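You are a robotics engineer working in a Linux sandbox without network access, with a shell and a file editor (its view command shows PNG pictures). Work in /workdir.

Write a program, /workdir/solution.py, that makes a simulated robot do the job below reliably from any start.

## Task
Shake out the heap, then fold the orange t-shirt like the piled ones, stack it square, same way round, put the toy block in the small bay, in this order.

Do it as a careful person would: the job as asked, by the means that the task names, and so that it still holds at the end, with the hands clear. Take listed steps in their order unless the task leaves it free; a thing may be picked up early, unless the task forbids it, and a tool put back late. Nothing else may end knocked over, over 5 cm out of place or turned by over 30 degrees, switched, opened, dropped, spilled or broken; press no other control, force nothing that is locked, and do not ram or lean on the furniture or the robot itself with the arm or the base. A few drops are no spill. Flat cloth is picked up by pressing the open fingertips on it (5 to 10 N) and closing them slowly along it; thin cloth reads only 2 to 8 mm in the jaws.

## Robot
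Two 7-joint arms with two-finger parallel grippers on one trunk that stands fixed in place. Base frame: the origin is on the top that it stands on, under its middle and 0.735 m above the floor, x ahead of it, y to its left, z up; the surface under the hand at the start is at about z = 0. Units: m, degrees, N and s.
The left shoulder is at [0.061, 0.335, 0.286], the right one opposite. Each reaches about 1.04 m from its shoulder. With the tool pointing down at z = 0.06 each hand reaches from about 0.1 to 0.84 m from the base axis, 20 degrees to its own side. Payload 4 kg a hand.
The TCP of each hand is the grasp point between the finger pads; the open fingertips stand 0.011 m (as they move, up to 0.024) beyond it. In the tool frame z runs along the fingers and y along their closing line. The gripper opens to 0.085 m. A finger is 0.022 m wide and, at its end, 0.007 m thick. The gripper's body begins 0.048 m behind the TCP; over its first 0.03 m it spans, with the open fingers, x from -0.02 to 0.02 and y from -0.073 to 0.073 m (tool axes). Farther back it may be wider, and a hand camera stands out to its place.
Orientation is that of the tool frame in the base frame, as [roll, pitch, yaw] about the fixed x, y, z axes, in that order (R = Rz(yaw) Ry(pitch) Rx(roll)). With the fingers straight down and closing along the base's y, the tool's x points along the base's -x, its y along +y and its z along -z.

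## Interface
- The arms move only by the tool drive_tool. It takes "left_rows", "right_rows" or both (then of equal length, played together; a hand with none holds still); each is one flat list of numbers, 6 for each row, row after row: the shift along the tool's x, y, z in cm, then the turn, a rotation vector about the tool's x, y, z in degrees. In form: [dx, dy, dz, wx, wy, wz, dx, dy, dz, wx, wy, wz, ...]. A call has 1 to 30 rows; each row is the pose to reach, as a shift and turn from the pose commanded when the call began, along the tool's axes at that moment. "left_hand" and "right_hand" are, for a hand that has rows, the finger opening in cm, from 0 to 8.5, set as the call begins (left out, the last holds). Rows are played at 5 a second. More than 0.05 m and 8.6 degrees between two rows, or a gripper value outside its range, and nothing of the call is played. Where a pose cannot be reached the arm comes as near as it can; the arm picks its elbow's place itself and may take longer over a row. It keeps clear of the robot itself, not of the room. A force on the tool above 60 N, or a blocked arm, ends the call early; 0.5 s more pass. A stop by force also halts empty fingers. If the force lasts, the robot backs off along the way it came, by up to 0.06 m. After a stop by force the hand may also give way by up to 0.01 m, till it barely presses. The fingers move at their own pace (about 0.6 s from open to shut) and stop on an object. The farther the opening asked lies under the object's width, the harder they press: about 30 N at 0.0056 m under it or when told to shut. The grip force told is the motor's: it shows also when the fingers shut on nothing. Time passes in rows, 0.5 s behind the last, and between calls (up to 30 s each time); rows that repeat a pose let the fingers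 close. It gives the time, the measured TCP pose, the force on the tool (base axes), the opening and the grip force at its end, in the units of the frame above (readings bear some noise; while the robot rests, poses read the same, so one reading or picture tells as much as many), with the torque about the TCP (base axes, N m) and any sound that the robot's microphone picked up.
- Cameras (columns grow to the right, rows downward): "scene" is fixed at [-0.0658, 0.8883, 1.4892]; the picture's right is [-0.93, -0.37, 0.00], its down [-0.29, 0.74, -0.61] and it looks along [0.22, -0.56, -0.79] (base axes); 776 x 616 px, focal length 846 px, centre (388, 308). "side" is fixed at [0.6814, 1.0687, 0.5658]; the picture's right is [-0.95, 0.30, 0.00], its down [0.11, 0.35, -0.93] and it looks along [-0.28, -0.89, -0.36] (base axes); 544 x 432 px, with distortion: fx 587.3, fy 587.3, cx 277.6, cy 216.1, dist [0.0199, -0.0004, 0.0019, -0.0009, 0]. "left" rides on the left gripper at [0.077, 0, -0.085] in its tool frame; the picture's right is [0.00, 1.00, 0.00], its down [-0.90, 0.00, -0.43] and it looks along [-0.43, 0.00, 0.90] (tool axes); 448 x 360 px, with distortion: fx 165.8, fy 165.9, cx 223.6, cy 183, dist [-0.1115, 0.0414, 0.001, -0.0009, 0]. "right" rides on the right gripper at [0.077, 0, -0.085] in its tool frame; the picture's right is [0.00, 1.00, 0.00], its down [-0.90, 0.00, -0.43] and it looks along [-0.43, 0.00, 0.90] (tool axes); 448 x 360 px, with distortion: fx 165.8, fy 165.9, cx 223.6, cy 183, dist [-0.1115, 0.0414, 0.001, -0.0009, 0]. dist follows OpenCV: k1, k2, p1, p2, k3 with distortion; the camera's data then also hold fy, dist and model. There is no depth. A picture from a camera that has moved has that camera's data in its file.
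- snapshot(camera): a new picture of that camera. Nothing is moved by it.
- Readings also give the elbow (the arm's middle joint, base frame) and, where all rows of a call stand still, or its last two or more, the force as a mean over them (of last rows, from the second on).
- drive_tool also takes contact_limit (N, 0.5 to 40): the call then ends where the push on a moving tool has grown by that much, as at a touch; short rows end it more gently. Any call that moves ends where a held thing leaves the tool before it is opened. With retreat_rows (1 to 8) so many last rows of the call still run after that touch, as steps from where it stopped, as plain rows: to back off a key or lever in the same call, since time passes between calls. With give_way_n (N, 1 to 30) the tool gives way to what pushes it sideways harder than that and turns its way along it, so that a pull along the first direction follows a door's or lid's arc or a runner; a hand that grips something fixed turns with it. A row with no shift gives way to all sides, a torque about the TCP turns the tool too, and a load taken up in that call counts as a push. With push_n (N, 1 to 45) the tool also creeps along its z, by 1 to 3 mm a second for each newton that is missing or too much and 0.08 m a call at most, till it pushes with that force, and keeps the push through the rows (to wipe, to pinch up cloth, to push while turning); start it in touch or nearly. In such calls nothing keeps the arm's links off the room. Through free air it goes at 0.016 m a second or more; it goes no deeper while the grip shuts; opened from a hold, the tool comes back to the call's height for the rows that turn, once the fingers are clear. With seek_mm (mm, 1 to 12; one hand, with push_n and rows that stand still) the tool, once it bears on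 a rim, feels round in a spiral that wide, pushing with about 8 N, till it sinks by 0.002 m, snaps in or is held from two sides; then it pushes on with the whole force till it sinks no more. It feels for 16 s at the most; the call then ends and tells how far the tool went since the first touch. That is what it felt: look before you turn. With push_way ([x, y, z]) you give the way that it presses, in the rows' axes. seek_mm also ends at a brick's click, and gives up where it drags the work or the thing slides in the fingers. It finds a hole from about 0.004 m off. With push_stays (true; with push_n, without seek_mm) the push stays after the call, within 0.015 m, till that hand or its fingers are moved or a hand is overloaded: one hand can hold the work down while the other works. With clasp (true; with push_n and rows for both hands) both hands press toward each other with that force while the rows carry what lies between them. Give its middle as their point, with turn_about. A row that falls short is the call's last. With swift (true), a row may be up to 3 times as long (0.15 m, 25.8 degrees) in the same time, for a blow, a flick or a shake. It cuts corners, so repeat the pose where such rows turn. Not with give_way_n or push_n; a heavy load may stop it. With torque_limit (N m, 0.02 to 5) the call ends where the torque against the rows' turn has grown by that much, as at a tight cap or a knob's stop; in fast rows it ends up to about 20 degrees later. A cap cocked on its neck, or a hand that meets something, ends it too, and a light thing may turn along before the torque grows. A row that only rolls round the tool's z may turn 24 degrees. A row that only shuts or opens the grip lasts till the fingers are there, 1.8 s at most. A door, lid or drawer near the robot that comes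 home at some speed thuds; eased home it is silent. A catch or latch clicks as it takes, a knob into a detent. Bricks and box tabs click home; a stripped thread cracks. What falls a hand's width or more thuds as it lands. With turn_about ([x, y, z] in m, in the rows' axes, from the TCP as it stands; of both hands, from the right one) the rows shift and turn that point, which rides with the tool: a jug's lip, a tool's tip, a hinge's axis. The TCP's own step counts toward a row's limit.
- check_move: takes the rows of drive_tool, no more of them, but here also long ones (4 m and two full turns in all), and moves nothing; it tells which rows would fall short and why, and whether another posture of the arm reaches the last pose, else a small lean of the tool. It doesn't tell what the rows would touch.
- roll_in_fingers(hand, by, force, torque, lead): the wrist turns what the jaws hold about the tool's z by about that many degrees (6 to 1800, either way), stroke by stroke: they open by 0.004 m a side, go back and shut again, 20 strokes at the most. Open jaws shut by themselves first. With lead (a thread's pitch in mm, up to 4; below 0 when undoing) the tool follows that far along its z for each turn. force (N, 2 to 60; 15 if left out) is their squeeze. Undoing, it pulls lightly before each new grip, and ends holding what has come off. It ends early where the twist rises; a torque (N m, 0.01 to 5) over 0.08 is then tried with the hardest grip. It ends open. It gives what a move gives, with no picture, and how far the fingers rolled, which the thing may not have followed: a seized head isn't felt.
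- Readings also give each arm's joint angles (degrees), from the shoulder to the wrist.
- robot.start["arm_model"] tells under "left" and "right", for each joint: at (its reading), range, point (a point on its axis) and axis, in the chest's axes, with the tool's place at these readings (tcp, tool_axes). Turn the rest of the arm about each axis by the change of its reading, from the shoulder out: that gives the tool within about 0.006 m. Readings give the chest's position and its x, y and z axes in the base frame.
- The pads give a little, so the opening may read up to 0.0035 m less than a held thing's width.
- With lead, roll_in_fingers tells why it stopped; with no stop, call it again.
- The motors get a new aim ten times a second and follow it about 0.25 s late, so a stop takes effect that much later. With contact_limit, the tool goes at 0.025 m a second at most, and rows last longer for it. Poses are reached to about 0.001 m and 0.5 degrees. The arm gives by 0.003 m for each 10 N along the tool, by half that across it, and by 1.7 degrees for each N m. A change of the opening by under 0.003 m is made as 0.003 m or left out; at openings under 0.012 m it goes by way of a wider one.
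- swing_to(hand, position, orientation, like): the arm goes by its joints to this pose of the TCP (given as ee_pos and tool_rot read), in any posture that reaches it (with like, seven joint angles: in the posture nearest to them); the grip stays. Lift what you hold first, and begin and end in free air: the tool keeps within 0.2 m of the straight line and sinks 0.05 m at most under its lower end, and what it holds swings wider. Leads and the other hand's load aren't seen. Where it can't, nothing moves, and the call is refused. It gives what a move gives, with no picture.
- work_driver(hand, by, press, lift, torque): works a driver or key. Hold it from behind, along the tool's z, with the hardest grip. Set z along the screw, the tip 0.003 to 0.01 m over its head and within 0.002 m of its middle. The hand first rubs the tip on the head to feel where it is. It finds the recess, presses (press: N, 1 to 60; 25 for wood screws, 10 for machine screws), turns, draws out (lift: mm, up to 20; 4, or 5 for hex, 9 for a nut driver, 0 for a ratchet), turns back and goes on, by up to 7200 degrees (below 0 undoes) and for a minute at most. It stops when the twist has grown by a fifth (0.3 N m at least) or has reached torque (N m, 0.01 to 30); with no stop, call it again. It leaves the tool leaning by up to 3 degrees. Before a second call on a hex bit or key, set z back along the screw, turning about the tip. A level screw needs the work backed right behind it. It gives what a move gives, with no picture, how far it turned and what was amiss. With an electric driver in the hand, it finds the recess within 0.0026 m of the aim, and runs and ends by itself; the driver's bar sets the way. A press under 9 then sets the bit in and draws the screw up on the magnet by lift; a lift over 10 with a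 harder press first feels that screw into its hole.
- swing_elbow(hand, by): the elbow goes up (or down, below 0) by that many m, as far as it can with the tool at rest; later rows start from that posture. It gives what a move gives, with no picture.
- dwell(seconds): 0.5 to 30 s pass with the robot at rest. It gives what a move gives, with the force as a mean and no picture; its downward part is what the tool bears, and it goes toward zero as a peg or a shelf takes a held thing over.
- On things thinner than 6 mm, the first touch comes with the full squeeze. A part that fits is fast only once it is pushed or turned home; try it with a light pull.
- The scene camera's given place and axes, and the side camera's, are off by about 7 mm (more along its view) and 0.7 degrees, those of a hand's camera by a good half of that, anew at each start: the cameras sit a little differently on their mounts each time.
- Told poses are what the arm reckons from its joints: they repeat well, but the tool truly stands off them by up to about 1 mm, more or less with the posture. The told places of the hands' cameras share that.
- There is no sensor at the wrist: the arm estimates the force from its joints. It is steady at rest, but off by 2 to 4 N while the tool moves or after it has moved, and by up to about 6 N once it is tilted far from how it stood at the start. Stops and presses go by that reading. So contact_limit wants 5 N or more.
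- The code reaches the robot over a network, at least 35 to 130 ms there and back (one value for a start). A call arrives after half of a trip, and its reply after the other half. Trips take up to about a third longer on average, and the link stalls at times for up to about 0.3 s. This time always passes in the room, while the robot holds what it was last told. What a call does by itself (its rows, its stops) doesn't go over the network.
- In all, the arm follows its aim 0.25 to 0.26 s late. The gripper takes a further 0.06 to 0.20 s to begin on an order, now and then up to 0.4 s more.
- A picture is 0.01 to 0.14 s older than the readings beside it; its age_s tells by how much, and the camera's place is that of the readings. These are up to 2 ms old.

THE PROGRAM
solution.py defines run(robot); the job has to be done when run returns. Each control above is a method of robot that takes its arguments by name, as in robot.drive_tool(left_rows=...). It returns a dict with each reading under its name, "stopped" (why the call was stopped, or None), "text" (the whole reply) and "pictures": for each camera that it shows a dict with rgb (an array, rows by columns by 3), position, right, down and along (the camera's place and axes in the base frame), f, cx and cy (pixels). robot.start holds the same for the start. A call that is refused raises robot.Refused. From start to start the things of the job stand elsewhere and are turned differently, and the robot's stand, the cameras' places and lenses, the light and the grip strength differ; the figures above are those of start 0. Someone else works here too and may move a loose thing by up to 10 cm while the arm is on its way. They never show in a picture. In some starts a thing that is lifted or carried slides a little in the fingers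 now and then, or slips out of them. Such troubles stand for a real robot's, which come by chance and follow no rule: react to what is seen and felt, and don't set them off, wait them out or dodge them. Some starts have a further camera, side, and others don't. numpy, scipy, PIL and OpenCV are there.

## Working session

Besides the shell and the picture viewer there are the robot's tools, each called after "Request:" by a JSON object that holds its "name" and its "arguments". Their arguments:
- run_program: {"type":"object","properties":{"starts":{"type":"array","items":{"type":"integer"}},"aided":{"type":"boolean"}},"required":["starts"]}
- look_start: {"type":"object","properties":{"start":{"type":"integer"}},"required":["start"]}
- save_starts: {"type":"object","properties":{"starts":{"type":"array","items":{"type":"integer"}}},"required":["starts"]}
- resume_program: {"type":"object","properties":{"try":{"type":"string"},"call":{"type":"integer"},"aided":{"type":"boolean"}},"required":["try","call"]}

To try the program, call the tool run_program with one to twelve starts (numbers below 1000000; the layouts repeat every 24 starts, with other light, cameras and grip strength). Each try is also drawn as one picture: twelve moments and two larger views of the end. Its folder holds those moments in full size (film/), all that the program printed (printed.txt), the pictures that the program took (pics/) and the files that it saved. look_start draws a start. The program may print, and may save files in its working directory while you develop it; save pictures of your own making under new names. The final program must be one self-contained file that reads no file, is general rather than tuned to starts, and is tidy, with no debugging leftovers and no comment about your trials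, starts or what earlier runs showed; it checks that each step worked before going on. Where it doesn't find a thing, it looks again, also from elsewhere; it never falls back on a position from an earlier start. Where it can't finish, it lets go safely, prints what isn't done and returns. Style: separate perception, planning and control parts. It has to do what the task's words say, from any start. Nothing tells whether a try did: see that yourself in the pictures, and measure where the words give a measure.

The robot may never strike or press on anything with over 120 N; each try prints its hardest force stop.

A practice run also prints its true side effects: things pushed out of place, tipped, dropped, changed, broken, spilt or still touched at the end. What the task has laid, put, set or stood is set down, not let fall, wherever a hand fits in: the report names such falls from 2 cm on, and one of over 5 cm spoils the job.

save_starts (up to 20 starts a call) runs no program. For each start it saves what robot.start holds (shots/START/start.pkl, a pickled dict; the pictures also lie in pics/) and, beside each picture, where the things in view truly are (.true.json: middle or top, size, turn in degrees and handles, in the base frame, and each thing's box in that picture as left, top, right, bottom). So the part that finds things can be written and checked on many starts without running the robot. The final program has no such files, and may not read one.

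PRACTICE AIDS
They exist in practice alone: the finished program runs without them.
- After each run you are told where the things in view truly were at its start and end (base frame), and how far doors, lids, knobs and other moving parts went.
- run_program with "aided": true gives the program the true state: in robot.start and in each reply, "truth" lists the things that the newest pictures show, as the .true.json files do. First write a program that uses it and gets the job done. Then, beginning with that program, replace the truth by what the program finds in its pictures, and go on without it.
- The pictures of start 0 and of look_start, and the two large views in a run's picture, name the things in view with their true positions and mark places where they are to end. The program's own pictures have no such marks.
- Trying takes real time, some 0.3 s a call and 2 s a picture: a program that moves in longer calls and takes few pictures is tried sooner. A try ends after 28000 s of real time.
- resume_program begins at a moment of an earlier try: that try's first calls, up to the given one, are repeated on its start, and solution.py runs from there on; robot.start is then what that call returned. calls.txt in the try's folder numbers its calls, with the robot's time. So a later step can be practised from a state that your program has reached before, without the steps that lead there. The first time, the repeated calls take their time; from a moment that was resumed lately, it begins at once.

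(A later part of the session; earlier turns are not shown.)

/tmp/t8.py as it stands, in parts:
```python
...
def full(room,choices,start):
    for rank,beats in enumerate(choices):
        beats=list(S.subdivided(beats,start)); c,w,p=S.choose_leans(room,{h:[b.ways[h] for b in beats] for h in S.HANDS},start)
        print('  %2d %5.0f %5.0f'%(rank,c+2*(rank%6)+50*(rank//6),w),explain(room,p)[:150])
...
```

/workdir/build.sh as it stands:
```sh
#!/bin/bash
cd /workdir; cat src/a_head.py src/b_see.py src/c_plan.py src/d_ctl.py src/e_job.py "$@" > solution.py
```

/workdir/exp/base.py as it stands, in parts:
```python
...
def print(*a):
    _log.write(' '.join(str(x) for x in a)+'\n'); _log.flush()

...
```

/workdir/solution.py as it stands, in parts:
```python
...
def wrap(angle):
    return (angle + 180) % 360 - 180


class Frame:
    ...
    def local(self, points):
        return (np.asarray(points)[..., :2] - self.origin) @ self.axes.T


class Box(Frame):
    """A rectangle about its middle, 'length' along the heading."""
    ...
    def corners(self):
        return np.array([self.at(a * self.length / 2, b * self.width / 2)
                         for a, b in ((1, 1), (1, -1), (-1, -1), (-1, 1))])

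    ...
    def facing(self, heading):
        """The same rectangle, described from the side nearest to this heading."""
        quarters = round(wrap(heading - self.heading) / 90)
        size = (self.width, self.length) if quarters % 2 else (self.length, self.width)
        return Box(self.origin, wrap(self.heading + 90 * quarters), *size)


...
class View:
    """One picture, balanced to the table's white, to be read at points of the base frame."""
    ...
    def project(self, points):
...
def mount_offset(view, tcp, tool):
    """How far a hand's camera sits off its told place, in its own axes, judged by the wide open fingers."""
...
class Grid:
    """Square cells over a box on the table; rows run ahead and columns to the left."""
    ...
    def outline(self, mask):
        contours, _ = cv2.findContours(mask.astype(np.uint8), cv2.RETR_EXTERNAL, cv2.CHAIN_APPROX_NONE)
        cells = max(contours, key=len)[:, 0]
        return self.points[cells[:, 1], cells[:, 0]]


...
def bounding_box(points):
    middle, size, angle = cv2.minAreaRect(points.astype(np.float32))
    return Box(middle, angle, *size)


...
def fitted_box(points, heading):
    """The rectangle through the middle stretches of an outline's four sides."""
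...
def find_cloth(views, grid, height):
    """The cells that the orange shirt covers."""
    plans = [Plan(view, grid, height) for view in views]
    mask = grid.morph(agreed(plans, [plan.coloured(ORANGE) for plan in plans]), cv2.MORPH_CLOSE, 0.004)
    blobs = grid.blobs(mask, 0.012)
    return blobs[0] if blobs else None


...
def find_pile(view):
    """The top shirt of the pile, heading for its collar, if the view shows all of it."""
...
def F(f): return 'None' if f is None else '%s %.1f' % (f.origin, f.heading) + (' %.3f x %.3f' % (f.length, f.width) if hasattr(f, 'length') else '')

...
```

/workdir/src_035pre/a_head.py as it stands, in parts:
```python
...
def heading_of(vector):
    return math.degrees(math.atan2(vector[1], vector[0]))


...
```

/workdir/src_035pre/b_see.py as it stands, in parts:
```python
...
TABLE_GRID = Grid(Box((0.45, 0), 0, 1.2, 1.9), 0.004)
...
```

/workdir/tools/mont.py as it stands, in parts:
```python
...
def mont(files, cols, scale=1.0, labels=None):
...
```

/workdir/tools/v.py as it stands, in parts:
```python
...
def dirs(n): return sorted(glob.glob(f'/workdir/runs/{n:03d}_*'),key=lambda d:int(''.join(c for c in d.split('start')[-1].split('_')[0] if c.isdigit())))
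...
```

```bash
cd /workdir && cat > tools/judge.py <<'EOF'
"""python -m tools.judge RUN [cols]: judges a clean run from its pics/: the pile before, the shirt on it, the bay"""
from tools.s import *
S=mod()
def load(f):
    p={k:(np.array(v,float) if isinstance(v,list) else v) for k,v in json.load(open(f[:-4]+'.json')).items()}
    p['rgb']=cv2.imread(f)[...,::-1].copy(); return p
def flat(v,F,size,res,z):
    g=S.Grid(S.Box(F.origin,F.heading,*size),res); u,w=v.project(np.dstack([g.points,np.full(g.points.shape[:2],z)]))
    im=cv2.remap(v.camera['rgb'].astype(np.float32),u,w,cv2.INTER_CUBIC)*np.median(v.image/(v.camera['rgb']+4.),axis=(0,1))
    return np.ascontiguousarray(np.clip(im*235,0,255).astype(np.uint8)[::-1,::-1,::-1])
ims=[];lab=[];R=[]; res=0.0009
print('start      pileL pileW | fitL fitW minL minW | past pile F L B R | stick F L B R | offA offL turn | calls time')
for d in dirs(int(sys.argv[1])):
    n=d.split('start')[-1]; p0=load(d+'/pics/000_right.png')
    axes=np.array([p0[k] for k in ('right','down','along')]); own=np.array([[0,1,0],[-.9011,0,-.4335],[-.4335,0,.9011]])
    tool=axes.T@own; tcp=p0['position']-tool@np.array([.077,0,-.085]); cal=S.mount_offset(S.View(p0,0.0853),tcp,tool)
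    V=[S.View(load(f),0.02,cal) for f in sorted(glob.glob(d+'/pics/*_right.png'))[1:]]
    P=None; top=None
    for v in V:
        if v.camera['along'][2]>-0.8: continue
        try: q=S.find_pile(v)
        except Exception: q=None
        if q is not None and np.linalg.norm(v.position[:2]-q.origin)<0.08: P=q; top=None
        elif P is not None and np.linalg.norm(v.position[:2]-P.origin)<0.06: top=v
    calls=open(d+'/calls.txt').read().split('\n')[-2].split(); said=open(d+'/printed.txt').read().strip()
    if top is None: print(n,int(n)%24,'-',said); continue
    g=S.Grid(S.Box(P.origin,P.heading,.36,.36),0.001); m=S.find_cloth([top],g,0.062); o=g.outline(m); B=S.fitted_box(o,P.heading); loc=B.local(o); pl=P.local(o); mb=S.bounding_box(o).facing(P.heading)
    out=[loc[:,0].max()-B.length/2,loc[:,1].max()-B.width/2,-loc[:,0].min()-B.length/2,-loc[:,1].min()-B.width/2]
    past=[pl[:,0].max()-.229/2,pl[:,1].max()-.189/2,-pl[:,0].min()-.229/2,-pl[:,1].min()-.189/2]
    f=lambda a:' '.join('%4.0f'%(1000*x) for x in a)
    print('%5s/%2d'%(n,int(n)%24),f([P.length,P.width]),'|',f([B.length,B.width,mb.length,mb.width]),'|',f(past),'|',f(out),'|',f(P.local(mb.origin)),'%4.0f'%S.wrap(B.heading-P.heading),'|',calls[0],calls[1],'' if said.startswith('The shirt is') else said)
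    R.append(np.r_[B.length,B.width,mb.length,mb.width,past,out,P.local(mb.origin)])
    im=flat(top,P,(0.29,0.26),res,0.06); H,W=im.shape[:2]; q=P.local(S.Box(P.origin,P.heading,.217,.178).corners())
    cv2.polylines(im,[np.c_[W/2-q[:,1]/res,H/2-q[:,0]/res].astype(np.int32)],True,(0,255,255),1,cv2.LINE_AA); ims.append(im); lab.append(n)
R=np.array(R); print('mean',f(R.mean(0))); print('sd  ',f(R.std(0)))
cv2.imwrite('out/a.png',mont(ims,int(sys.argv[2]) if len(sys.argv)>2 else 4,1.0,lab))
EOF
python -m tools.judge 33; python -m tools.overlay 33; ./build.sh; python -c "import ast;ast.parse(open('solution.py').read())"; wc solution.py; python -m pyflakes solution.py 2>&1 | head
```

```text
start      pileL pileW | fitL fitW minL minW | past pile F L B R | stick F L B R | offA offL turn | calls time
 5472/ 0  209  173 |  211  170  218  184 |   -3    5   -5   -8 |    9    7    1    7 |   -1    9   -0 | 130 255.1 
 5498/ 2  209  173 |  205  179  217  203 |   -3   10   -8   11 |   10   13    5   11 |    1   -2   -5 | 132 273.1 
 5523/ 3  208  173 |  206  166  221  181 |   -1    3   -7  -11 |   14    7    2    9 |    2    6    1 | 117 237.9 
 5550/ 6  209  171 |  204  178  217  192 |    1    4  -13   -1 |    8    5    5   10 |    7    2    1 | 121 238.8 
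5575 7 - Stopped at shaking out the shirt: the arms have no clear way. Not done: shaking out the shirt; folding its sides; folding it in half; stacking it; putting the block in the small bay
 5602/10  208  172 |  209  180  226  184 |    2    9   -5  -14 |   14    5    4    2 |    4   10    1 | 124 256.5 
 5629/13  210  172 |  216  172  224  181 |    4    4   -7  -13 |    6    5    2    4 |    4    7    2 | 123 242.8 
 5656/16  208  173 |  221  192  228  197 |    6   13   -7   -5 |    6    3    1    2 |    6    8   -1 | 120 243.9 
 5681/17  208  171 |  217  164  230  174 |    9   -9   -7   -6 |   14    7    1    3 |    6   -4   -2 | 137 291.1 
 5706/18  210  172 |  219  184  229  193 |    7    6   -7   -1 |    9    2    1    6 |    7    3   -1 | 122 251.3 
 5731/19  209  173 |  204  190  216  205 |   -2    4  -10   11 |   12    4    2   10 |    3   -6   -0 | 130 257.6 
 5757/21  208  172 |  215  190  222  204 |   -2    2   -5   13 |    7    7    3    9 |    1   -6   -2 | 169 336.6 
mean  212  179  223  191    1    4   -7   -2   10    6    2    7    4    3
sd      6    9    5   10    4    5    2    9    3    3    1    3    3    6
33 5472/ 0  210  172  218  184  203  167    9    7    2    6   12    8    6    9   -7    6   83   -2
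33 5498/ 2  207  179  218  203  199  178    9   13    5   11   14   12    8   13   -5   -5   76   -2
33 5523/ 3  206  167  221  181  200  161   14    7    2    8   15    9    8   11    0    6   76    0
33 5550/ 6  203  179  213  198  196  177    8    5    5   10   12    7    9   10    2    0   80    6
33 5602/10  209  181  226  184  203  174   13    5    4    2   16    8    8    6   -3   10   84   -0
33 5629/13  217  172  226  180  205  165    5    6    3    5   11    9    8    9   -0    8   83    1
33 5656/16  222  192  229  197  212  183    6    3    1    2   11    7    6    7    1    2   88    0
33 5681/17  218  165  230  175  210  158   13    7    1    4   16   11    6    7    4  -10   79    2
33 5706/18  220  185  230  195  211  177    9    2    1    8   14    7    6   11    4   -0   83   -0
33 5731/19  204  190  218  203  197  186   12    5    2    9   14    8    6   10   -0   -5   81    0
33 5757/21  215  190  222  205  205  186    8    7    3    9   13   11    8    9   -3   -4   79    1
             fit  fit  min  min  pct  pct outF outL outB outR pF   pL   pB   pR  offA offL fill turn
mean        212  179  223  191  204  174   10    6    3    7   13    9    7    9   -1    1   81    1
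sd            6    9    6   10    5    9    3    3    1    3    2    2    1    2    3    6    4    2
 1463  9149 77515 solution.py
python3.13: No module named pyflakes
```

Request:
{"name": "run_program", "arguments": {"starts": [6055,6073,6100,6125,6152,6177,6203,6228,6254,6279,6308,6334]}}

```text
start 6055: the program ran to its end; ended at 384 s after 248 calls; force stops 0; side effects: none; picture: runs/035_start6055/film.png
truly, at the start (base frame, m): orange t-shirt middle [0.48, 0.159, 0.032], its own corners (two of the hem, then the upper outer ends) [[0.435, 0.093, 0.001], [0.473, 0.155, 0.001], [0.588, 0.137, 0.001], [0.386, 0.163, 0.001]], the middle of its top edge [0.55, 0.211, 0.005], 21% lying open; toy block middle [0.02, 0.149, 0.02], turned -25.0 degrees; small bay top [0.453, -0.422, 0.005], turned -41.0 degrees; folded teal t-shirt middle [0.563, -0.292, 0.036], turned -40.0 degrees; folded blue t-shirt middle [0.576, -0.285, 0.015], turned -43.0 degrees; memory tray middle [0.545, -0.318, 0.009], turned -41.0 degrees; packet of rubber bands middle [0.615, 0.275, 0.03], turned -45.0 degrees; packet of paper clips middle [0.532, 0.352, 0.021], turned -42.0 degrees; packet of price tags middle [0.689, 0.189, 0.025], turned -48.0 degrees; packet of labels middle [0.452, 0.426, 0.025], turned -48.0 degrees; blue towel middle [0.773, -0.099, 0.01], its own corners [[0.811, -0.322, 0.001], [0.995, -0.193, 0.001], [0.665, 0.116, 0.001], [0.569, -0.035, 0.001]], 59% lying open; packet of drawing pins middle [0.771, 0.113, 0.021], turned -42.0 degrees
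truly, at the end (base frame, m): orange t-shirt middle [0.56, -0.297, 0.061], its own corners (two of the hem, then the upper outer ends) [[0.591, -0.199, 0.057], [0.655, -0.242, 0.051], [0.561, -0.224, 0.061], [0.619, -0.316, 0.067]], the middle of its top edge [0.628, -0.218, 0.048], 24% lying open; toy block middle [0.453, -0.418, 0.025], turned -131.0 degrees; small bay top [0.453, -0.422, 0.005], turned -41.0 degrees; folded teal t-shirt middle [0.563, -0.292, 0.036], turned -40.0 degrees; memory tray middle [0.545, -0.318, 0.009], turned -41.0 degrees; folded blue t-shirt middle [0.576, -0.285, 0.015], turned -43.0 degrees; brown shipping box left bottom flap middle [0.142, -0.474, -0.126], turned to 0.0 degrees (shut 90.0, open 0.0); brown shipping box front bottom flap middle [0.164, -0.502, -0.133], turned to 0.0 degrees (shut 90.0, open 0.0)
truly, parts that move: brown shipping box left bottom flap turns from 90 (shut) to 0 (open) degrees: 0 at the start, 0 to 0 on the way, 0 at the end; brown shipping box front bottom flap turns from 90 (shut) to 0 (open) degrees: 0 at the start, 0 to 0 on the way, 0 at the end
The shirt is folded and stacked, and the block is in the small bay.

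start 6073: the program ran to its end; ended at 259 s after 127 calls; force stops 0; side effects: none; picture: runs/035_start6073/film.png
truly, at the start (base frame, m): orange t-shirt middle [0.698, 0.218, 0.032], its own corners (two of the hem, then the upper outer ends) [[0.62, 0.207, 0.001], [0.691, 0.221, 0.001], [0.755, 0.123, 0.001], [0.638, 0.29, 0.001]], the middle of its top edge [0.784, 0.201, 0.005], 20% lying open; toy block middle [0.369, 0.419, 0.02], turned -85.0 degrees; small bay top [0.234, -0.377, 0.005], turned -78.0 degrees; folded teal t-shirt middle [0.399, -0.337, 0.036], turned -76.0 degrees; folded blue t-shirt middle [0.413, -0.336, 0.015], turned -79.0 degrees; memory tray middle [0.37, -0.347, 0.009], turned -78.0 degrees
truly, at the end (base frame, m): orange t-shirt middle [0.393, -0.337, 0.06], its own corners (two of the hem, then the upper outer ends) [[0.471, -0.284, 0.055], [0.502, -0.355, 0.054], [0.432, -0.284, 0.063], [0.437, -0.379, 0.066]], the middle of its top edge [0.501, -0.322, 0.048], 27% lying open; toy block middle [0.238, -0.381, 0.025], turned 102.0 degrees; small bay top [0.234, -0.377, 0.005], turned -78.0 degrees; folded teal t-shirt middle [0.399, -0.337, 0.036], turned -76.0 degrees; memory tray middle [0.37, -0.347, 0.009], turned -78.0 degrees; folded blue t-shirt middle [0.413, -0.336, 0.015], turned -79.0 degrees
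The shirt is folded and stacked, and the block is in the small bay.

start 6100: the program ran to its end; ended at 254 s after 123 calls; force stops 0; side effects: none; picture: runs/035_start6100/film.png
truly, at the start (base frame, m): orange t-shirt middle [0.723, 0.197, 0.032], its own corners (two of the hem, then the upper outer ends) [[0.643, 0.199, 0.001], [0.716, 0.201, 0.001], [0.763, 0.094, 0.001], [0.675, 0.278, 0.001]], the middle of its top edge [0.804, 0.167, 0.005], 21% lying open; toy block middle [0.382, 0.432, 0.02], turned -116.0 degrees; small bay top [0.252, -0.299, 0.005], turned -76.0 degrees; folded teal t-shirt middle [0.417, -0.256, 0.036], turned -75.0 degrees; folded blue t-shirt middle [0.43, -0.254, 0.015], turned -78.0 degrees; memory tray middle [0.387, -0.266, 0.009], turned -76.0 degrees
truly, at the end (base frame, m): orange t-shirt middle [0.405, -0.256, 0.059], its own corners (two of the hem, then the upper outer ends) [[0.494, -0.192, 0.056], [0.519, -0.272, 0.053], [0.421, -0.189, 0.062], [0.439, -0.294, 0.06]], the middle of its top edge [0.499, -0.216, 0.058], 25% lying open; toy block middle [0.254, -0.301, 0.025], turned -166.0 degrees; small bay top [0.252, -0.299, 0.005], turned -76.0 degrees; folded teal t-shirt middle [0.416, -0.256, 0.036], turned -75.0 degrees; memory tray middle [0.387, -0.266, 0.009], turned -76.0 degrees; folded blue t-shirt middle [0.43, -0.254, 0.015], turned -78.0 degrees
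The shirt is folded and stacked, and the block is in the small bay.

start 6125: the program ran to its end; ended at 258 s after 124 calls; force stops 0; side effects: none; picture: runs/035_start6125/film.png
truly, at the start (base frame, m): orange t-shirt middle [0.716, 0.005, 0.032], its own corners (two of the hem, then the upper outer ends) [[0.637, 0.004, 0.001], [0.71, 0.009, 0.001], [0.762, -0.095, 0.001], [0.664, 0.084, 0.001]], the middle of its top edge [0.799, -0.021, 0.005], 21% lying open; toy block middle [0.37, 0.342, 0.02], turned -108.0 degrees; small bay top [0.261, -0.289, 0.005], turned -111.0 degrees; folded teal t-shirt middle [0.421, -0.347, 0.036], turned -110.0 degrees; folded blue t-shirt middle [0.427, -0.356, 0.015], turned -113.0 degrees; memory tray middle [0.39, -0.339, 0.009], turned -111.0 degrees; blue towel middle [0.727, -0.367, 0.01], its own corners [[0.596, -0.551, 0.001], [0.817, -0.59, 0.001], [0.802, -0.139, 0.001], [0.628, -0.177, 0.001]], 59% lying open
truly, at the end (base frame, m): orange t-shirt middle [0.414, -0.344, 0.062], its own corners (two of the hem, then the upper outer ends) [[0.51, -0.361, 0.062], [0.494, -0.434, 0.051], [0.479, -0.309, 0.065], [0.425, -0.395, 0.068]], the middle of its top edge [0.51, -0.382, 0.058], 26% lying open; toy block middle [0.261, -0.293, 0.025], turned 158.0 degrees; small bay top [0.261, -0.289, 0.005], turned -111.0 degrees; folded teal t-shirt middle [0.421, -0.347, 0.036], turned -110.0 degrees; memory tray middle [0.39, -0.339, 0.009], turned -111.0 degrees; folded blue t-shirt middle [0.427, -0.356, 0.015], turned -113.0 degrees; brown shipping box back bottom flap middle [0.011, -0.391, -0.123], turned to 0.0 degrees (shut 90.0, open 0.0); brown shipping box front bottom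 flap middle [0.011, -0.221, -0.133], turned to 0.0 degrees (shut 90.0, open 0.0)
truly, parts that move: brown shipping box left bottom flap turns from 90 (shut) to 0 (open) degrees: 0 at the start, 0 to 0 on the way, 0 at the end; brown shipping box front bottom flap turns from 90 (shut) to 0 (open) degrees: 0 at the start, 0 to 0 on the way, 0 at the end; brown shipping box back bottom flap turns from 90 (shut) to 0 (open) degrees: 0 at the start, 0 to 0 on the way, 0 at the end
The shirt is folded and stacked, and the block is in the small bay.

start 6152: the program ran to its end; ended at 259 s after 131 calls; force stops 0; side effects: none; picture: runs/035_start6152/film.png
truly, at the start (base frame, m): orange t-shirt middle [0.581, 0.02, 0.032], its own corners (two of the hem, then the upper outer ends) [[0.507, -0.01, 0.001], [0.573, 0.021, 0.001], [0.659, -0.058, 0.001], [0.504, 0.075, 0.001]], the middle of its top edge [0.668, 0.025, 0.005], 21% lying open; toy block middle [0.314, 0.282, 0.02], turned -72.0 degrees; small bay top [0.189, -0.429, 0.005], turned -81.0 degrees; folded teal t-shirt middle [0.357, -0.4, 0.036], turned -80.0 degrees; folded blue t-shirt middle [0.371, -0.4, 0.015], turned -83.0 degrees; memory tray middle [0.327, -0.408, 0.009], turned -81.0 degrees; blue towel middle [0.677, -0.417, 0.01], its own corners [[0.546, -0.601, 0.001], [0.767, -0.64, 0.001], [0.752, -0.189, 0.001], [0.578, -0.227, 0.001]], 59% lying open
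truly, at the end (base frame, m): orange t-shirt middle [0.352, -0.399, 0.061], its own corners (two of the hem, then the upper outer ends) [[0.431, -0.352, 0.054], [0.451, -0.427, 0.053], [0.367, -0.333, 0.061], [0.401, -0.442, 0.073]], the middle of its top edge [0.468, -0.387, 0.048], 26% lying open; toy block middle [0.193, -0.431, 0.025], turned 99.0 degrees; small bay top [0.189, -0.429, 0.005], turned -81.0 degrees; folded teal t-shirt middle [0.357, -0.4, 0.036], turned -80.0 degrees; memory tray middle [0.327, -0.408, 0.009], turned -81.0 degrees; folded blue t-shirt middle [0.371, -0.4, 0.015], turned -83.0 degrees
The shirt is folded and stacked, and the block is in the small bay.

start 6177: the program ran to its end; ended at 258 s after 129 calls; force stops 0; side effects: none; picture: runs/035_start6177/film.png
truly, at the start (base frame, m): orange t-shirt middle [0.666, 0.212, 0.032], its own corners (two of the hem, then the upper outer ends) [[0.592, 0.184, 0.001], [0.659, 0.213, 0.001], [0.743, 0.132, 0.001], [0.591, 0.269, 0.001]], the middle of its top edge [0.753, 0.215, 0.005], 20% lying open; toy block middle [0.356, 0.425, 0.02], turned -79.0 degrees; small bay top [0.244, -0.36, 0.005], turned -91.0 degrees; folded teal t-shirt middle [0.414, -0.36, 0.036], turned -90.0 degrees; folded blue t-shirt middle [0.424, -0.369, 0.015], turned -93.0 degrees; memory tray middle [0.383, -0.363, 0.009], turned -91.0 degrees
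truly, at the end (base frame, m): orange t-shirt middle [0.413, -0.358, 0.06], its own corners (two of the hem, then the upper outer ends) [[0.5, -0.322, 0.052], [0.501, -0.407, 0.058], [0.465, -0.327, 0.063], [0.447, -0.412, 0.076]], the middle of its top edge [0.523, -0.362, 0.048], 28% lying open; toy block middle [0.248, -0.365, 0.025], turned 89.0 degrees; small bay top [0.244, -0.36, 0.005], turned -91.0 degrees; folded teal t-shirt middle [0.414, -0.36, 0.036], turned -90.0 degrees; memory tray middle [0.383, -0.363, 0.009], turned -91.0 degrees; folded blue t-shirt middle [0.424, -0.369, 0.015], turned -93.0 degrees
The shirt is folded and stacked, and the block is in the small bay.

start 6203: the program ran to its end; ended at 253 s after 126 calls; force stops 0; side effects: none; picture: runs/035_start6203/film.png
truly, at the start (base frame, m): orange t-shirt middle [0.686, 0.171, 0.032], its own corners (two of the hem, then the upper outer ends) [[0.607, 0.175, 0.001], [0.68, 0.175, 0.001], [0.724, 0.067, 0.001], [0.64, 0.254, 0.001]], the middle of its top edge [0.767, 0.139, 0.005], 21% lying open; toy block middle [0.382, 0.447, 0.02], turned -84.0 degrees; small bay top [0.211, -0.342, 0.005], turned -95.0 degrees; folded teal t-shirt middle [0.381, -0.353, 0.036], turned -94.0 degrees; folded blue t-shirt middle [0.391, -0.365, 0.015], turned -96.0 degrees; memory tray middle [0.35, -0.354, 0.009], turned -95.0 degrees; blue towel middle [0.727, -0.267, 0.01], its own corners [[0.596, -0.451, 0.001], [0.817, -0.49, 0.001], [0.802, -0.039, 0.001], [0.628, -0.077, 0.001]], 59% lying open
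truly, at the end (base frame, m): orange t-shirt middle [0.373, -0.352, 0.06], its own corners (two of the hem, then the upper outer ends) [[0.47, -0.33, 0.06], [0.469, -0.403, 0.057], [0.419, -0.296, 0.062], [0.404, -0.399, 0.06]], the middle of its top edge [0.486, -0.359, 0.053], 26% lying open; toy block middle [0.212, -0.344, 0.025], turned 175.0 degrees; small bay top [0.211, -0.342, 0.005], turned -95.0 degrees; folded teal t-shirt middle [0.381, -0.353, 0.036], turned -94.0 degrees; memory tray middle [0.35, -0.354, 0.009], turned -95.0 degrees; folded blue t-shirt middle [0.391, -0.365, 0.015], turned -96.0 degrees
The shirt is folded and stacked, and the block is in the small bay.

start 6228: the program ran to its end; ended at 261 s after 126 calls; force stops 0; side effects: none; picture: runs/035_start6228/film.png
truly, at the start (base frame, m): orange t-shirt middle [0.687, 0.152, 0.032], its own corners (two of the hem, then the upper outer ends) [[0.608, 0.145, 0.001], [0.68, 0.156, 0.001], [0.74, 0.056, 0.001], [0.629, 0.227, 0.001]], the middle of its top edge [0.771, 0.133, 0.005], 20% lying open; toy block middle [0.383, 0.411, 0.02], turned -107.0 degrees; small bay top [0.218, -0.324, 0.005], turned -104.0 degrees; folded teal t-shirt middle [0.384, -0.362, 0.036], turned -103.0 degrees; folded blue t-shirt middle [0.392, -0.374, 0.015], turned -105.0 degrees; memory tray middle [0.353, -0.357, 0.009], turned -104.0 degrees; blue towel middle [0.727, -0.317, 0.01], its own corners [[0.596, -0.501, 0.001], [0.817, -0.54, 0.001], [0.802, -0.089, 0.001], [0.628, -0.127, 0.001]], 59% lying open
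truly, at the end (base frame, m): orange t-shirt middle [0.376, -0.357, 0.061], its own corners (two of the hem, then the upper outer ends) [[0.483, -0.353, 0.051], [0.46, -0.422, 0.055], [0.437, -0.333, 0.065], [0.392, -0.417, 0.063]], the middle of its top edge [0.479, -0.371, 0.05], 26% lying open; toy block middle [0.219, -0.325, 0.025], turned 165.0 degrees; small bay top [0.218, -0.324, 0.005], turned -104.0 degrees; folded teal t-shirt middle [0.384, -0.362, 0.036], turned -103.0 degrees; memory tray middle [0.353, -0.358, 0.009], turned -104.0 degrees; folded blue t-shirt middle [0.392, -0.374, 0.015], turned -105.0 degrees
The shirt is folded and stacked, and the block is in the small bay.

start 6254: the program ran to its end; ended at 274 s after 134 calls; force stops 0; side effects: none; picture: runs/035_start6254/film.png
truly, at the start (base frame, m): orange t-shirt middle [0.651, 0.115, 0.032], its own corners (two of the hem, then the upper outer ends) [[0.577, 0.087, 0.001], [0.644, 0.116, 0.001], [0.728, 0.035, 0.001], [0.576, 0.172, 0.001]], the middle of its top edge [0.738, 0.118, 0.005], 21% lying open; toy block middle [0.313, 0.389, 0.02], turned -116.0 degrees; small bay top [0.208, -0.293, 0.005], turned -103.0 degrees; folded teal t-shirt middle [0.375, -0.329, 0.036], turned -102.0 degrees; folded blue t-shirt middle [0.382, -0.342, 0.015], turned -105.0 degrees; memory tray middle [0.344, -0.325, 0.009], turned -103.0 degrees; blue towel middle [0.677, -0.317, 0.01], its own corners [[0.546, -0.501, 0.001], [0.767, -0.54, 0.001], [0.752, -0.089, 0.001], [0.578, -0.127, 0.001]], 59% lying open
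truly, at the end (base frame, m): orange t-shirt middle [0.362, -0.324, 0.061], its own corners (two of the hem, then the upper outer ends) [[0.471, -0.317, 0.059], [0.453, -0.376, 0.056], [0.432, -0.288, 0.058], [0.357, -0.368, 0.059]], the middle of its top edge [0.465, -0.342, 0.058], 24% lying open; toy block middle [0.208, -0.296, 0.025], turned -103.0 degrees; small bay top [0.208, -0.293, 0.005], turned -103.0 degrees; folded teal t-shirt middle [0.375, -0.329, 0.036], turned -102.0 degrees; memory tray middle [0.344, -0.325, 0.009], turned -103.0 degrees; folded blue t-shirt middle [0.382, -0.342, 0.015], turned -105.0 degrees; brown shipping box back bottom flap middle [-0.039, -0.341, -0.123], turned to 0.0 degrees (shut 90.0, open 0.0)
truly, parts that move: brown shipping box left bottom flap turns from 90 (shut) to 0 (open) degrees: 0 at the start, 0 to 0 on the way, 0 at the end; brown shipping box front bottom flap turns from 90 (shut) to 0 (open) degrees: 0 at the start, 0 to 0 on the way, 0 at the end; brown shipping box back bottom flap turns from 90 (shut) to 0 (open) degrees: 0 at the start, 0 to 0 on the way, 0 at the end
The shirt is folded and stacked, and the block is in the small bay.

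start 6279: the program ran to its end; ended at 253 s after 125 calls; force stops 0; side effects: none; picture: runs/035_start6279/film.png
truly, at the start (base frame, m): orange t-shirt middle [0.62, 0.034, 0.032], its own corners (two of the hem, then the upper outer ends) [[0.542, 0.021, 0.001], [0.613, 0.037, 0.001], [0.679, -0.059, 0.001], [0.557, 0.104, 0.001]], the middle of its top edge [0.706, 0.02, 0.005], 20% lying open; toy block middle [0.385, 0.367, 0.02], turned -74.0 degrees; small bay top [0.243, -0.357, 0.005], turned -92.0 degrees; folded teal t-shirt middle [0.413, -0.359, 0.036], turned -91.0 degrees; folded blue t-shirt middle [0.424, -0.369, 0.015], turned -93.0 degrees; memory tray middle [0.382, -0.362, 0.009], turned -92.0 degrees
truly, at the end (base frame, m): orange t-shirt middle [0.407, -0.361, 0.061], its own corners (two of the hem, then the upper outer ends) [[0.486, -0.329, 0.053], [0.504, -0.419, 0.055], [0.481, -0.34, 0.058], [0.432, -0.413, 0.074]], the middle of its top edge [0.507, -0.356, 0.048], 27% lying open; toy block middle [0.244, -0.363, 0.025], turned -91.0 degrees; small bay top [0.243, -0.357, 0.005], turned -92.0 degrees; folded teal t-shirt middle [0.413, -0.359, 0.036], turned -91.0 degrees; memory tray middle [0.382, -0.362, 0.009], turned -92.0 degrees; folded blue t-shirt middle [0.424, -0.369, 0.015], turned -93.0 degrees
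The shirt is folded and stacked, and the block is in the small bay.

start 6308: the program ran to its end; ended at 236 s after 117 calls; force stops 0; side effects: none; picture: runs/035_start6308/film.png
truly, at the start (base frame, m): orange t-shirt middle [0.633, 0.013, 0.032], its own corners (two of the hem, then the upper outer ends) [[0.555, 0.001, 0.001], [0.626, 0.016, 0.001], [0.691, -0.081, 0.001], [0.572, 0.084, 0.001]], the middle of its top edge [0.719, -0.003, 0.005], 20% lying open; toy block middle [0.387, 0.272, 0.02], turned -116.0 degrees; small bay top [0.267, -0.573, 0.005], turned -87.0 degrees
truly, at the end (base frame, m): orange t-shirt middle [0.434, -0.565, 0.063], its own corners (two of the hem, then the upper outer ends) [[0.51, -0.533, 0.055], [0.535, -0.615, 0.054], [0.494, -0.519, 0.065], [0.468, -0.612, 0.075]], the middle of its top edge [0.539, -0.556, 0.048], 25% lying open; toy block middle [0.271, -0.576, 0.025], turned 93.0 degrees; small bay top [0.267, -0.573, 0.005], turned -87.0 degrees; folded teal t-shirt middle [0.437, -0.561, 0.036], turned -86.0 degrees; memory tray middle [0.406, -0.566, 0.009], turned -87.0 degrees; folded blue t-shirt middle [0.451, -0.566, 0.015], turned -89.0 degrees
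The shirt is folded and stacked, and the block is in the small bay.

start 6334: the program ran to its end; ended at 279 s after 129 calls; force stops 0; side effects: none; picture: runs/035_start6334/film.png
truly, at the start (base frame, m): orange t-shirt middle [0.68, -0.056, 0.032], its own corners (two of the hem, then the upper outer ends) [[0.601, -0.06, 0.001], [0.673, -0.052, 0.001], [0.729, -0.154, 0.001], [0.625, 0.021, 0.001]], the middle of its top edge [0.764, -0.078, 0.005], 20% lying open; toy block middle [0.38, 0.27, 0.02], turned -108.0 degrees; small bay top [0.245, -0.483, 0.005], turned -80.0 degrees; folded teal t-shirt middle [0.412, -0.45, 0.036], turned -79.0 degrees; folded blue t-shirt middle [0.426, -0.449, 0.015], turned -81.0 degrees; memory tray middle [0.382, -0.459, 0.009], turned -80.0 degrees; blue towel middle [0.727, -0.417, 0.01], its own corners [[0.596, -0.601, 0.001], [0.817, -0.64, 0.001], [0.802, -0.189, 0.001], [0.628, -0.227, 0.001]], 59% lying open
truly, at the end (base frame, m): orange t-shirt middle [0.401, -0.45, 0.06], its own corners (two of the hem, then the upper outer ends) [[0.486, -0.398, 0.065], [0.5, -0.456, 0.061], [0.42, -0.386, 0.066], [0.436, -0.491, 0.069]], the middle of its top edge [0.51, -0.434, 0.054], 26% lying open; toy block middle [0.248, -0.484, 0.025], turned 10.0 degrees; small bay top [0.245, -0.483, 0.005], turned -80.0 degrees; folded teal t-shirt middle [0.412, -0.45, 0.036], turned -79.0 degrees; memory tray middle [0.382, -0.459, 0.009], turned -80.0 degrees; folded blue t-shirt middle [0.426, -0.449, 0.015], turned -81.0 degrees
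The shirt is folded and stacked, and the block is in the small bay.
```

```bash
cd /workdir && cp solution.py /workdir/out/solution_035.py && cp -r src src_035 && python -m tools.judge 35
```

```text
start      pileL pileW | fitL fitW minL minW | past pile F L B R | stick F L B R | offA offL turn | calls time
 6055/ 7  209  172 |  210  171  222  187 |    3   -4   -9    1 |   11    8    2    8 |    5   -5    1 | 247 383.7 
 6073/ 1  207  172 |  216  188  226  195 |    3    9   -8    1 |    9    2    1    5 |    6    3   -2 | 127 258.8 
 6100/ 4  207  172 |  208  177  218  193 |   -3    5   -8   -1 |    7    5    2   14 |    2    3    3 | 123 253.4 
 6125/ 5  209  172 |  209  182  218  193 |   -5    2   -6    3 |    9    4    1    8 |    0   -1   -1 | 124 258.4 
 6152/ 8  209  171 |  219  177  225  182 |    6    3  -10   -9 |    6    4    1    2 |    7    6    2 | 131 259.0 
 6177/ 9  209  172 |  218  189  225  191 |    6    7  -10   -1 |    5    1    2    2 |    7    3   -2 | 129 257.8 
 6203/11  207  171 |  214  175  221  191 |   -1    1   -7    1 |    6    7    2    9 |    4    1   -1 | 126 253.0 
 6228/12  210  171 |  210  183  219  193 |   -3    5   -5    0 |    9    3    0    7 |    1    3   -2 | 126 261.0 
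 6254/14  211  172 |  205  166  214  177 |  -12    2   -4   -6 |    7    6    1    5 |   -3    3   -3 | 134 273.6 
 6279/15  210  172 |  211  192  221  205 |   -1    6   -7   10 |    9    4    2    9 |    3   -3   -0 | 125 253.3 
 6308/20  207  171 |  209  173  224  187 |    5   -3   -8    0 |    8    6    7    8 |    5   -5    2 | 117 235.9 
 6334/22  208  172 |  212  175  220  182 |   -4    4   -5  -11 |    7    5    3    3 |   -0    8    1 | 129 279.3 
mean  212  179  221  190   -1    3   -7   -1    8    5    2    7    3    1
sd      4    8    3    7    5    4    2    5    2    2    1    3    3    4
```

View /workdir/out/a.png

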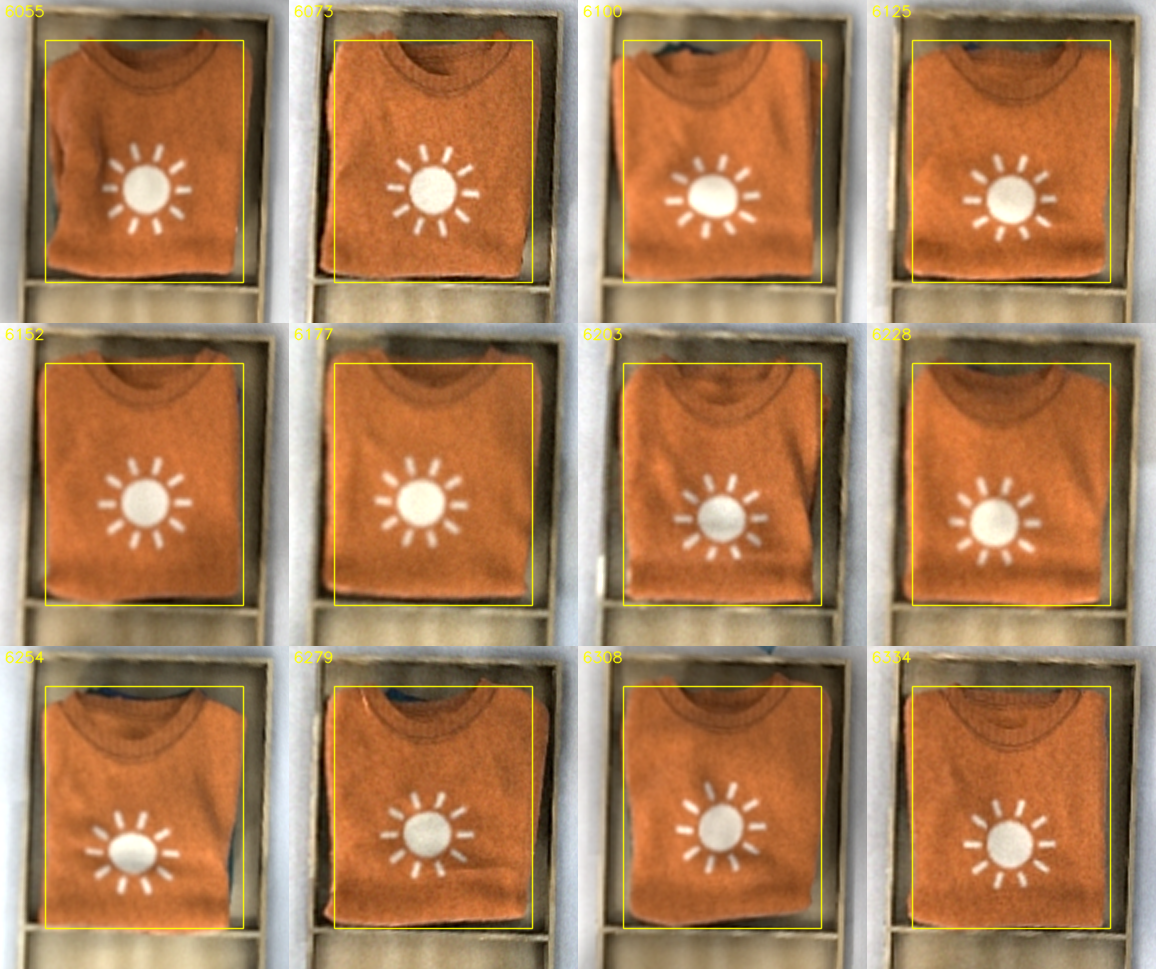

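View /workdir/runs/035_start6055/film.png

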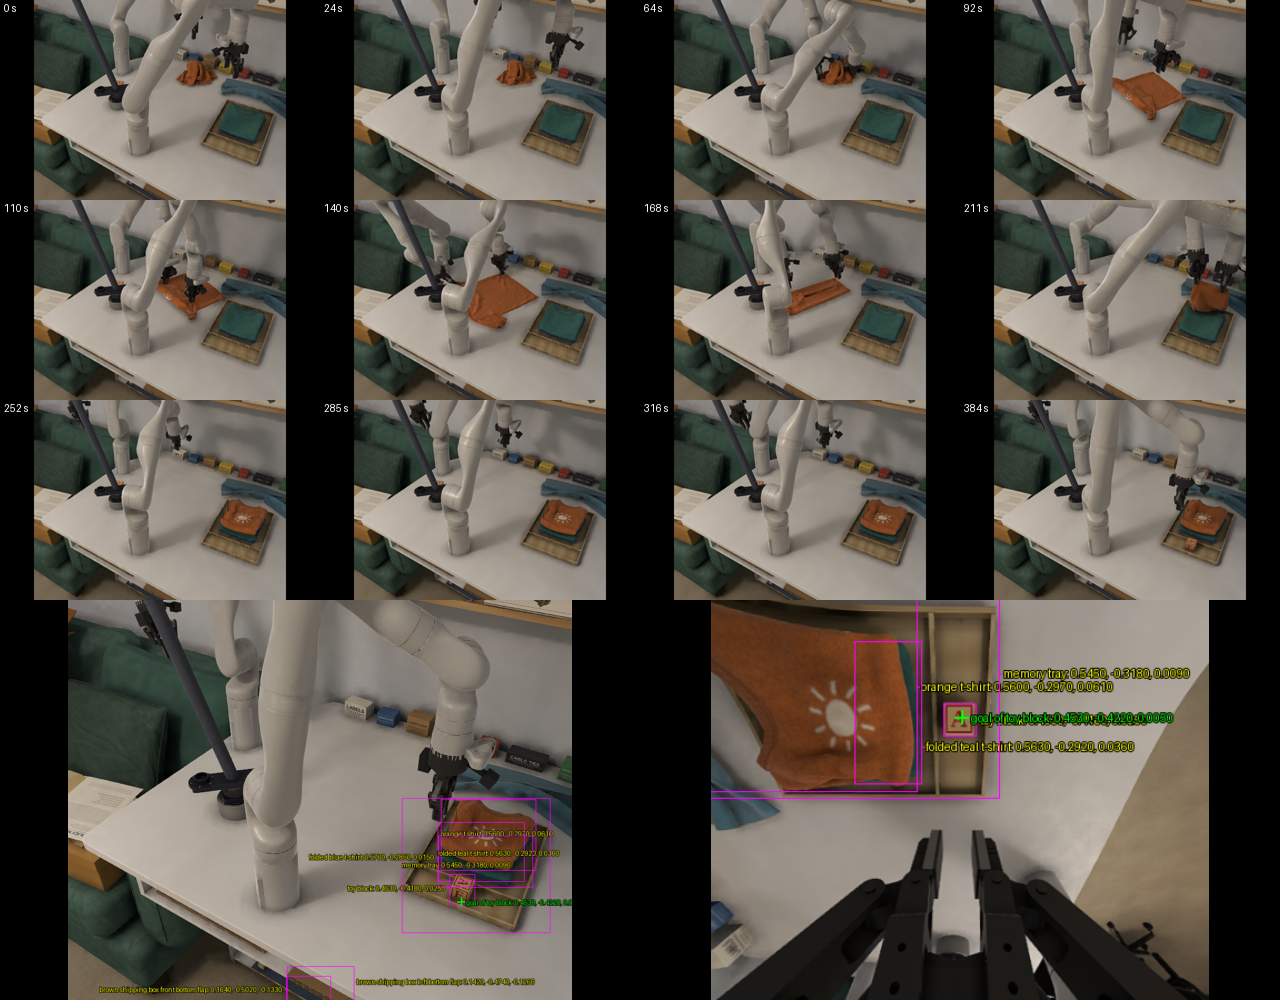

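```bash
cd /workdir && cat > tools/looks.py <<'EOF'
"""python -m tools.looks DIR: every pair of overhead looks of a clean run, flattened"""
from tools.s import *
S=mod()
def load(f):
    p={k:(np.array(v,float) if isinstance(v,list) else v) for k,v in json.load(open(f[:-4]+'.json')).items()}
    p['rgb']=cv2.imread(f)[...,::-1].copy(); return p
d=sys.argv[1]; ims=[]; lab=[]; fs=sorted(glob.glob(d+'/pics/*.png'))
for a,b in zip(fs,fs[1:]):
    if a.endswith('_left.png') and b.endswith('_right.png') and '000_' not in a:
        P=[load(a),load(b)]; V=[S.View(p,0.02) for p in P]; m=S.find_cloth(V,S.TABLE_GRID,0.005)
        if m is None: continue
        c=S.TABLE_GRID.points[m].mean(0); h=S.heading_of(P[0]['position']-P[1]['position'])-90
        g=S.Grid(S.Box(c,h,0.62,0.62),0.002); X=np.dstack([g.points,np.full(g.points.shape[:2],0.005)]); out=np.zeros(X.shape); best=np.full(X.shape[:2],9.)
        for v in V:
            u,w=v.project(X); im=cv2.remap(v.camera['rgb'].astype(np.float32),u,w,cv2.INTER_CUBIC)*np.median(v.image/(v.camera['rgb']+4.),axis=(0,1))
            dist=np.linalg.norm(X-v.position,axis=2)+(cv2.remap(v.clear,u,w,cv2.INTER_LINEAR)<0.99); k=dist<best; out[k]=im[k]; best=np.minimum(best,dist)
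        ims.append(np.ascontiguousarray(np.clip(out*235,0,255).astype(np.uint8)[::-1,::-1,::-1])); lab.append(os.path.basename(a)[:3])
cv2.imwrite('out/b.png',mont(ims,4,1.0,lab))
EOF
python -m tools.looks runs/035_start6055; grep -n snapshot runs/035_start6055/calls.txt | tr '\n' ';'
```

```text
9:9 21.3 s snapshot;10:10 21.4 s snapshot;12:12 24.3 s snapshot;14:14 48.3 s snapshot;15:15 48.4 s snapshot;34:34 94.5 s snapshot;35:35 94.6 s snapshot;52:52 129.7 s snapshot;53:53 129.7 s snapshot;65:65 153.9 s snapshot;66:66 154.0 s snapshot;76:76 173.3 s snapshot;77:77 173.4 s snapshot;86:86 191.0 s snapshot;87:87 191.1 s snapshot;90:90 195.5 s snapshot;108:108 229.3 s snapshot;116:116 252.4 s snapshot;136:136 270.2 s snapshot;137:137 270.3 s snapshot;138:138 270.4 s snapshot;139:139 270.4 s snapshot;158:158 285.3 s snapshot;159:159 285.4 s snapshot;160:160 285.4 s snapshot;161:161 285.5 s snapshot;180:180 300.9 s snapshot;181:181 301.0 s snapshot;182:182 301.0 s snapshot;183:183 301.1 s snapshot;202:202 316.1 s snapshot;203:203 316.2 s snapshot;204:204 316.3 s snapshot;205:205 316.3 s snapshot;214:214 333.2 s snapshot;218:218 338.1 s snapshot;232:232 362.2 s snapshot;235:235 365.3 s snapshot;247:247 383.7 s snapshot;
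```

View /workdir/out/b.png

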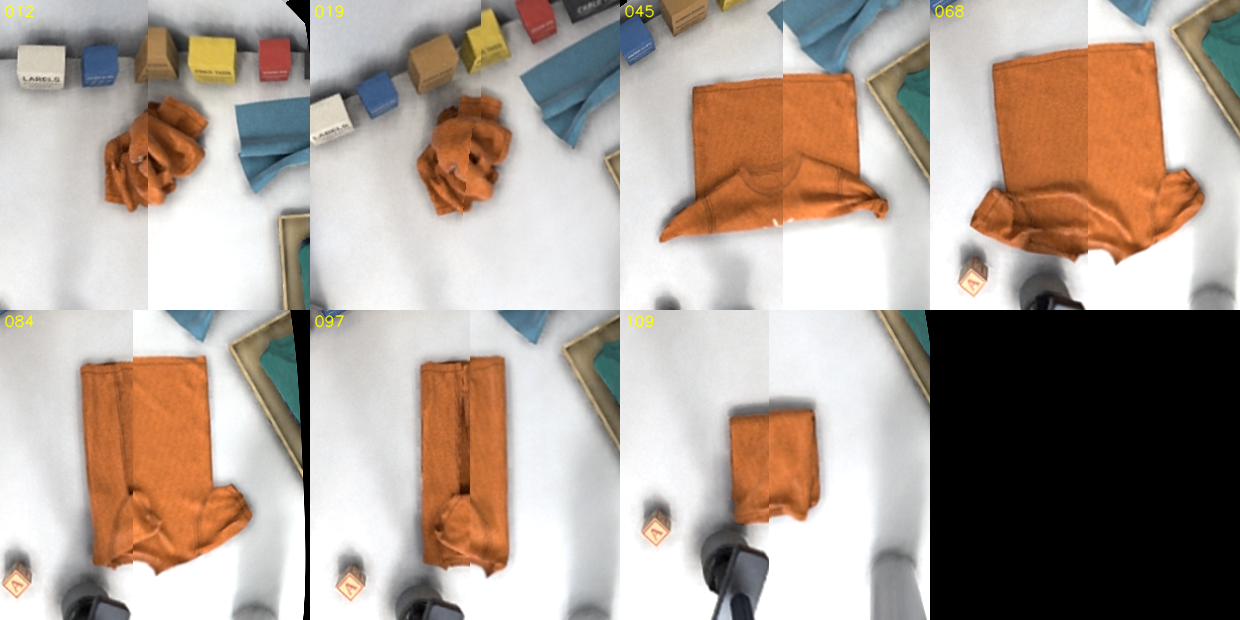

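```bash
cd /workdir && sed -n 106,140p runs/035_start6055/calls.txt | tr '\n' ';'; echo; sed -n 202,220p runs/035_start6055/calls.txt | tr '\n' ';'; echo; ls runs/035_start6055/pics | grep png | tr '\n' ' '; python - <<'EOF'
import glob,json,cv2,numpy as np
fs=[f for f in sorted(glob.glob('/workdir/runs/035_start6055/pics/*_left.png')) if int(f.split('/')[-1][:3])>115]
ims=[]
for f in fs:
    j=json.load(open(f[:-4]+'.json')); print(f.split('/')[-1], j['position'], j['along'], j['right']); ims.append(cv2.imread(f))
while len(ims)%3: ims.append(np.zeros_like(ims[0]))
cv2.imwrite('/workdir/out/a.png',np.vstack([np.hstack(ims[i:i+3]) for i in range(0,len(ims),3)]))
EOF
```

```text
106 227.4 s swing_elbow;107 229.2 s drive_tool;108 229.3 s snapshot;109 230.3 s swing_elbow;110 231.1 s drive_tool;111 231.9 s swing_elbow;112 234.6 s drive_tool;113 235.5 s swing_elbow;114 237.5 s drive_tool;115 252.3 s swing_to;116 252.4 s snapshot;117 255.4 s drive_tool;118 256.3 s swing_elbow;119 257.1 s drive_tool;120 257.9 s swing_elbow;121 258.7 s drive_tool;122 259.6 s swing_elbow;123 260.3 s drive_tool;124 261.2 s swing_elbow;125 261.9 s drive_tool;126 262.8 s swing_elbow;127 263.6 s drive_tool;128 264.4 s swing_elbow;129 265.2 s drive_tool;130 266.0 s swing_elbow;131 266.9 s drive_tool;132 267.7 s swing_elbow;133 268.5 s drive_tool;134 269.4 s swing_elbow;135 270.1 s drive_tool;136 270.2 s snapshot;137 270.3 s snapshot;138 270.4 s snapshot;139 270.4 s snapshot;140 271.5 s swing_elbow;
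202 316.1 s snapshot;203 316.2 s snapshot;204 316.3 s snapshot;205 316.3 s snapshot;206 317.4 s swing_elbow;207 319.3 s drive_tool;208 321.9 s drive_tool;209 323.7 s swing_to;210 326.2 s drive_tool;211 328.6 s drive_tool;212 330.7 s swing_to;213 333.1 s drive_tool;214 333.2 s snapshot;215 334.2 s drive_tool;216 336.3 s swing_to;217 338.0 s drive_tool;218 338.1 s snapshot;219 339.1 s drive_tool;220 340.5 s drive_tool;
000_left.png 000_right.png 000_scene.png 000_side.png 012_left.png 013_right.png 016_right.png 019_left.png 020_right.png 045_left.png 046_right.png 068_left.png 069_right.png 084_left.png 085_right.png 097_left.png 098_right.png 109_left.png 110_right.png 113_right.png 135_right.png 145_right.png 166_scene.png 167_right.png 168_left.png 169_side.png 189_scene.png 190_right.png 191_left.png 192_side.png 212_scene.png 213_right.png 214_left.png 215_side.png 234_scene.png 235_right.png 236_left.png 237_side.png 247_right.png 251_right.png 266_right.png 269_right.png 282_right.png 168_left.png [-0.0059, 0.3983, 0.4094] [0.0617, -0.2245, -0.9726] [0.8869, -0.4346, 0.1566]
191_left.png [-0.0059, 0.3983, 0.4094] [0.0617, -0.2245, -0.9726] [0.8869, -0.4346, 0.1566]
214_left.png [-0.0059, 0.3983, 0.4094] [0.0617, -0.2245, -0.9726] [0.8869, -0.4346, 0.1566]
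236_left.png [-0.0059, 0.3983, 0.4094] [0.0617, -0.2245, -0.9726] [0.8869, -0.4346, 0.1566]
```

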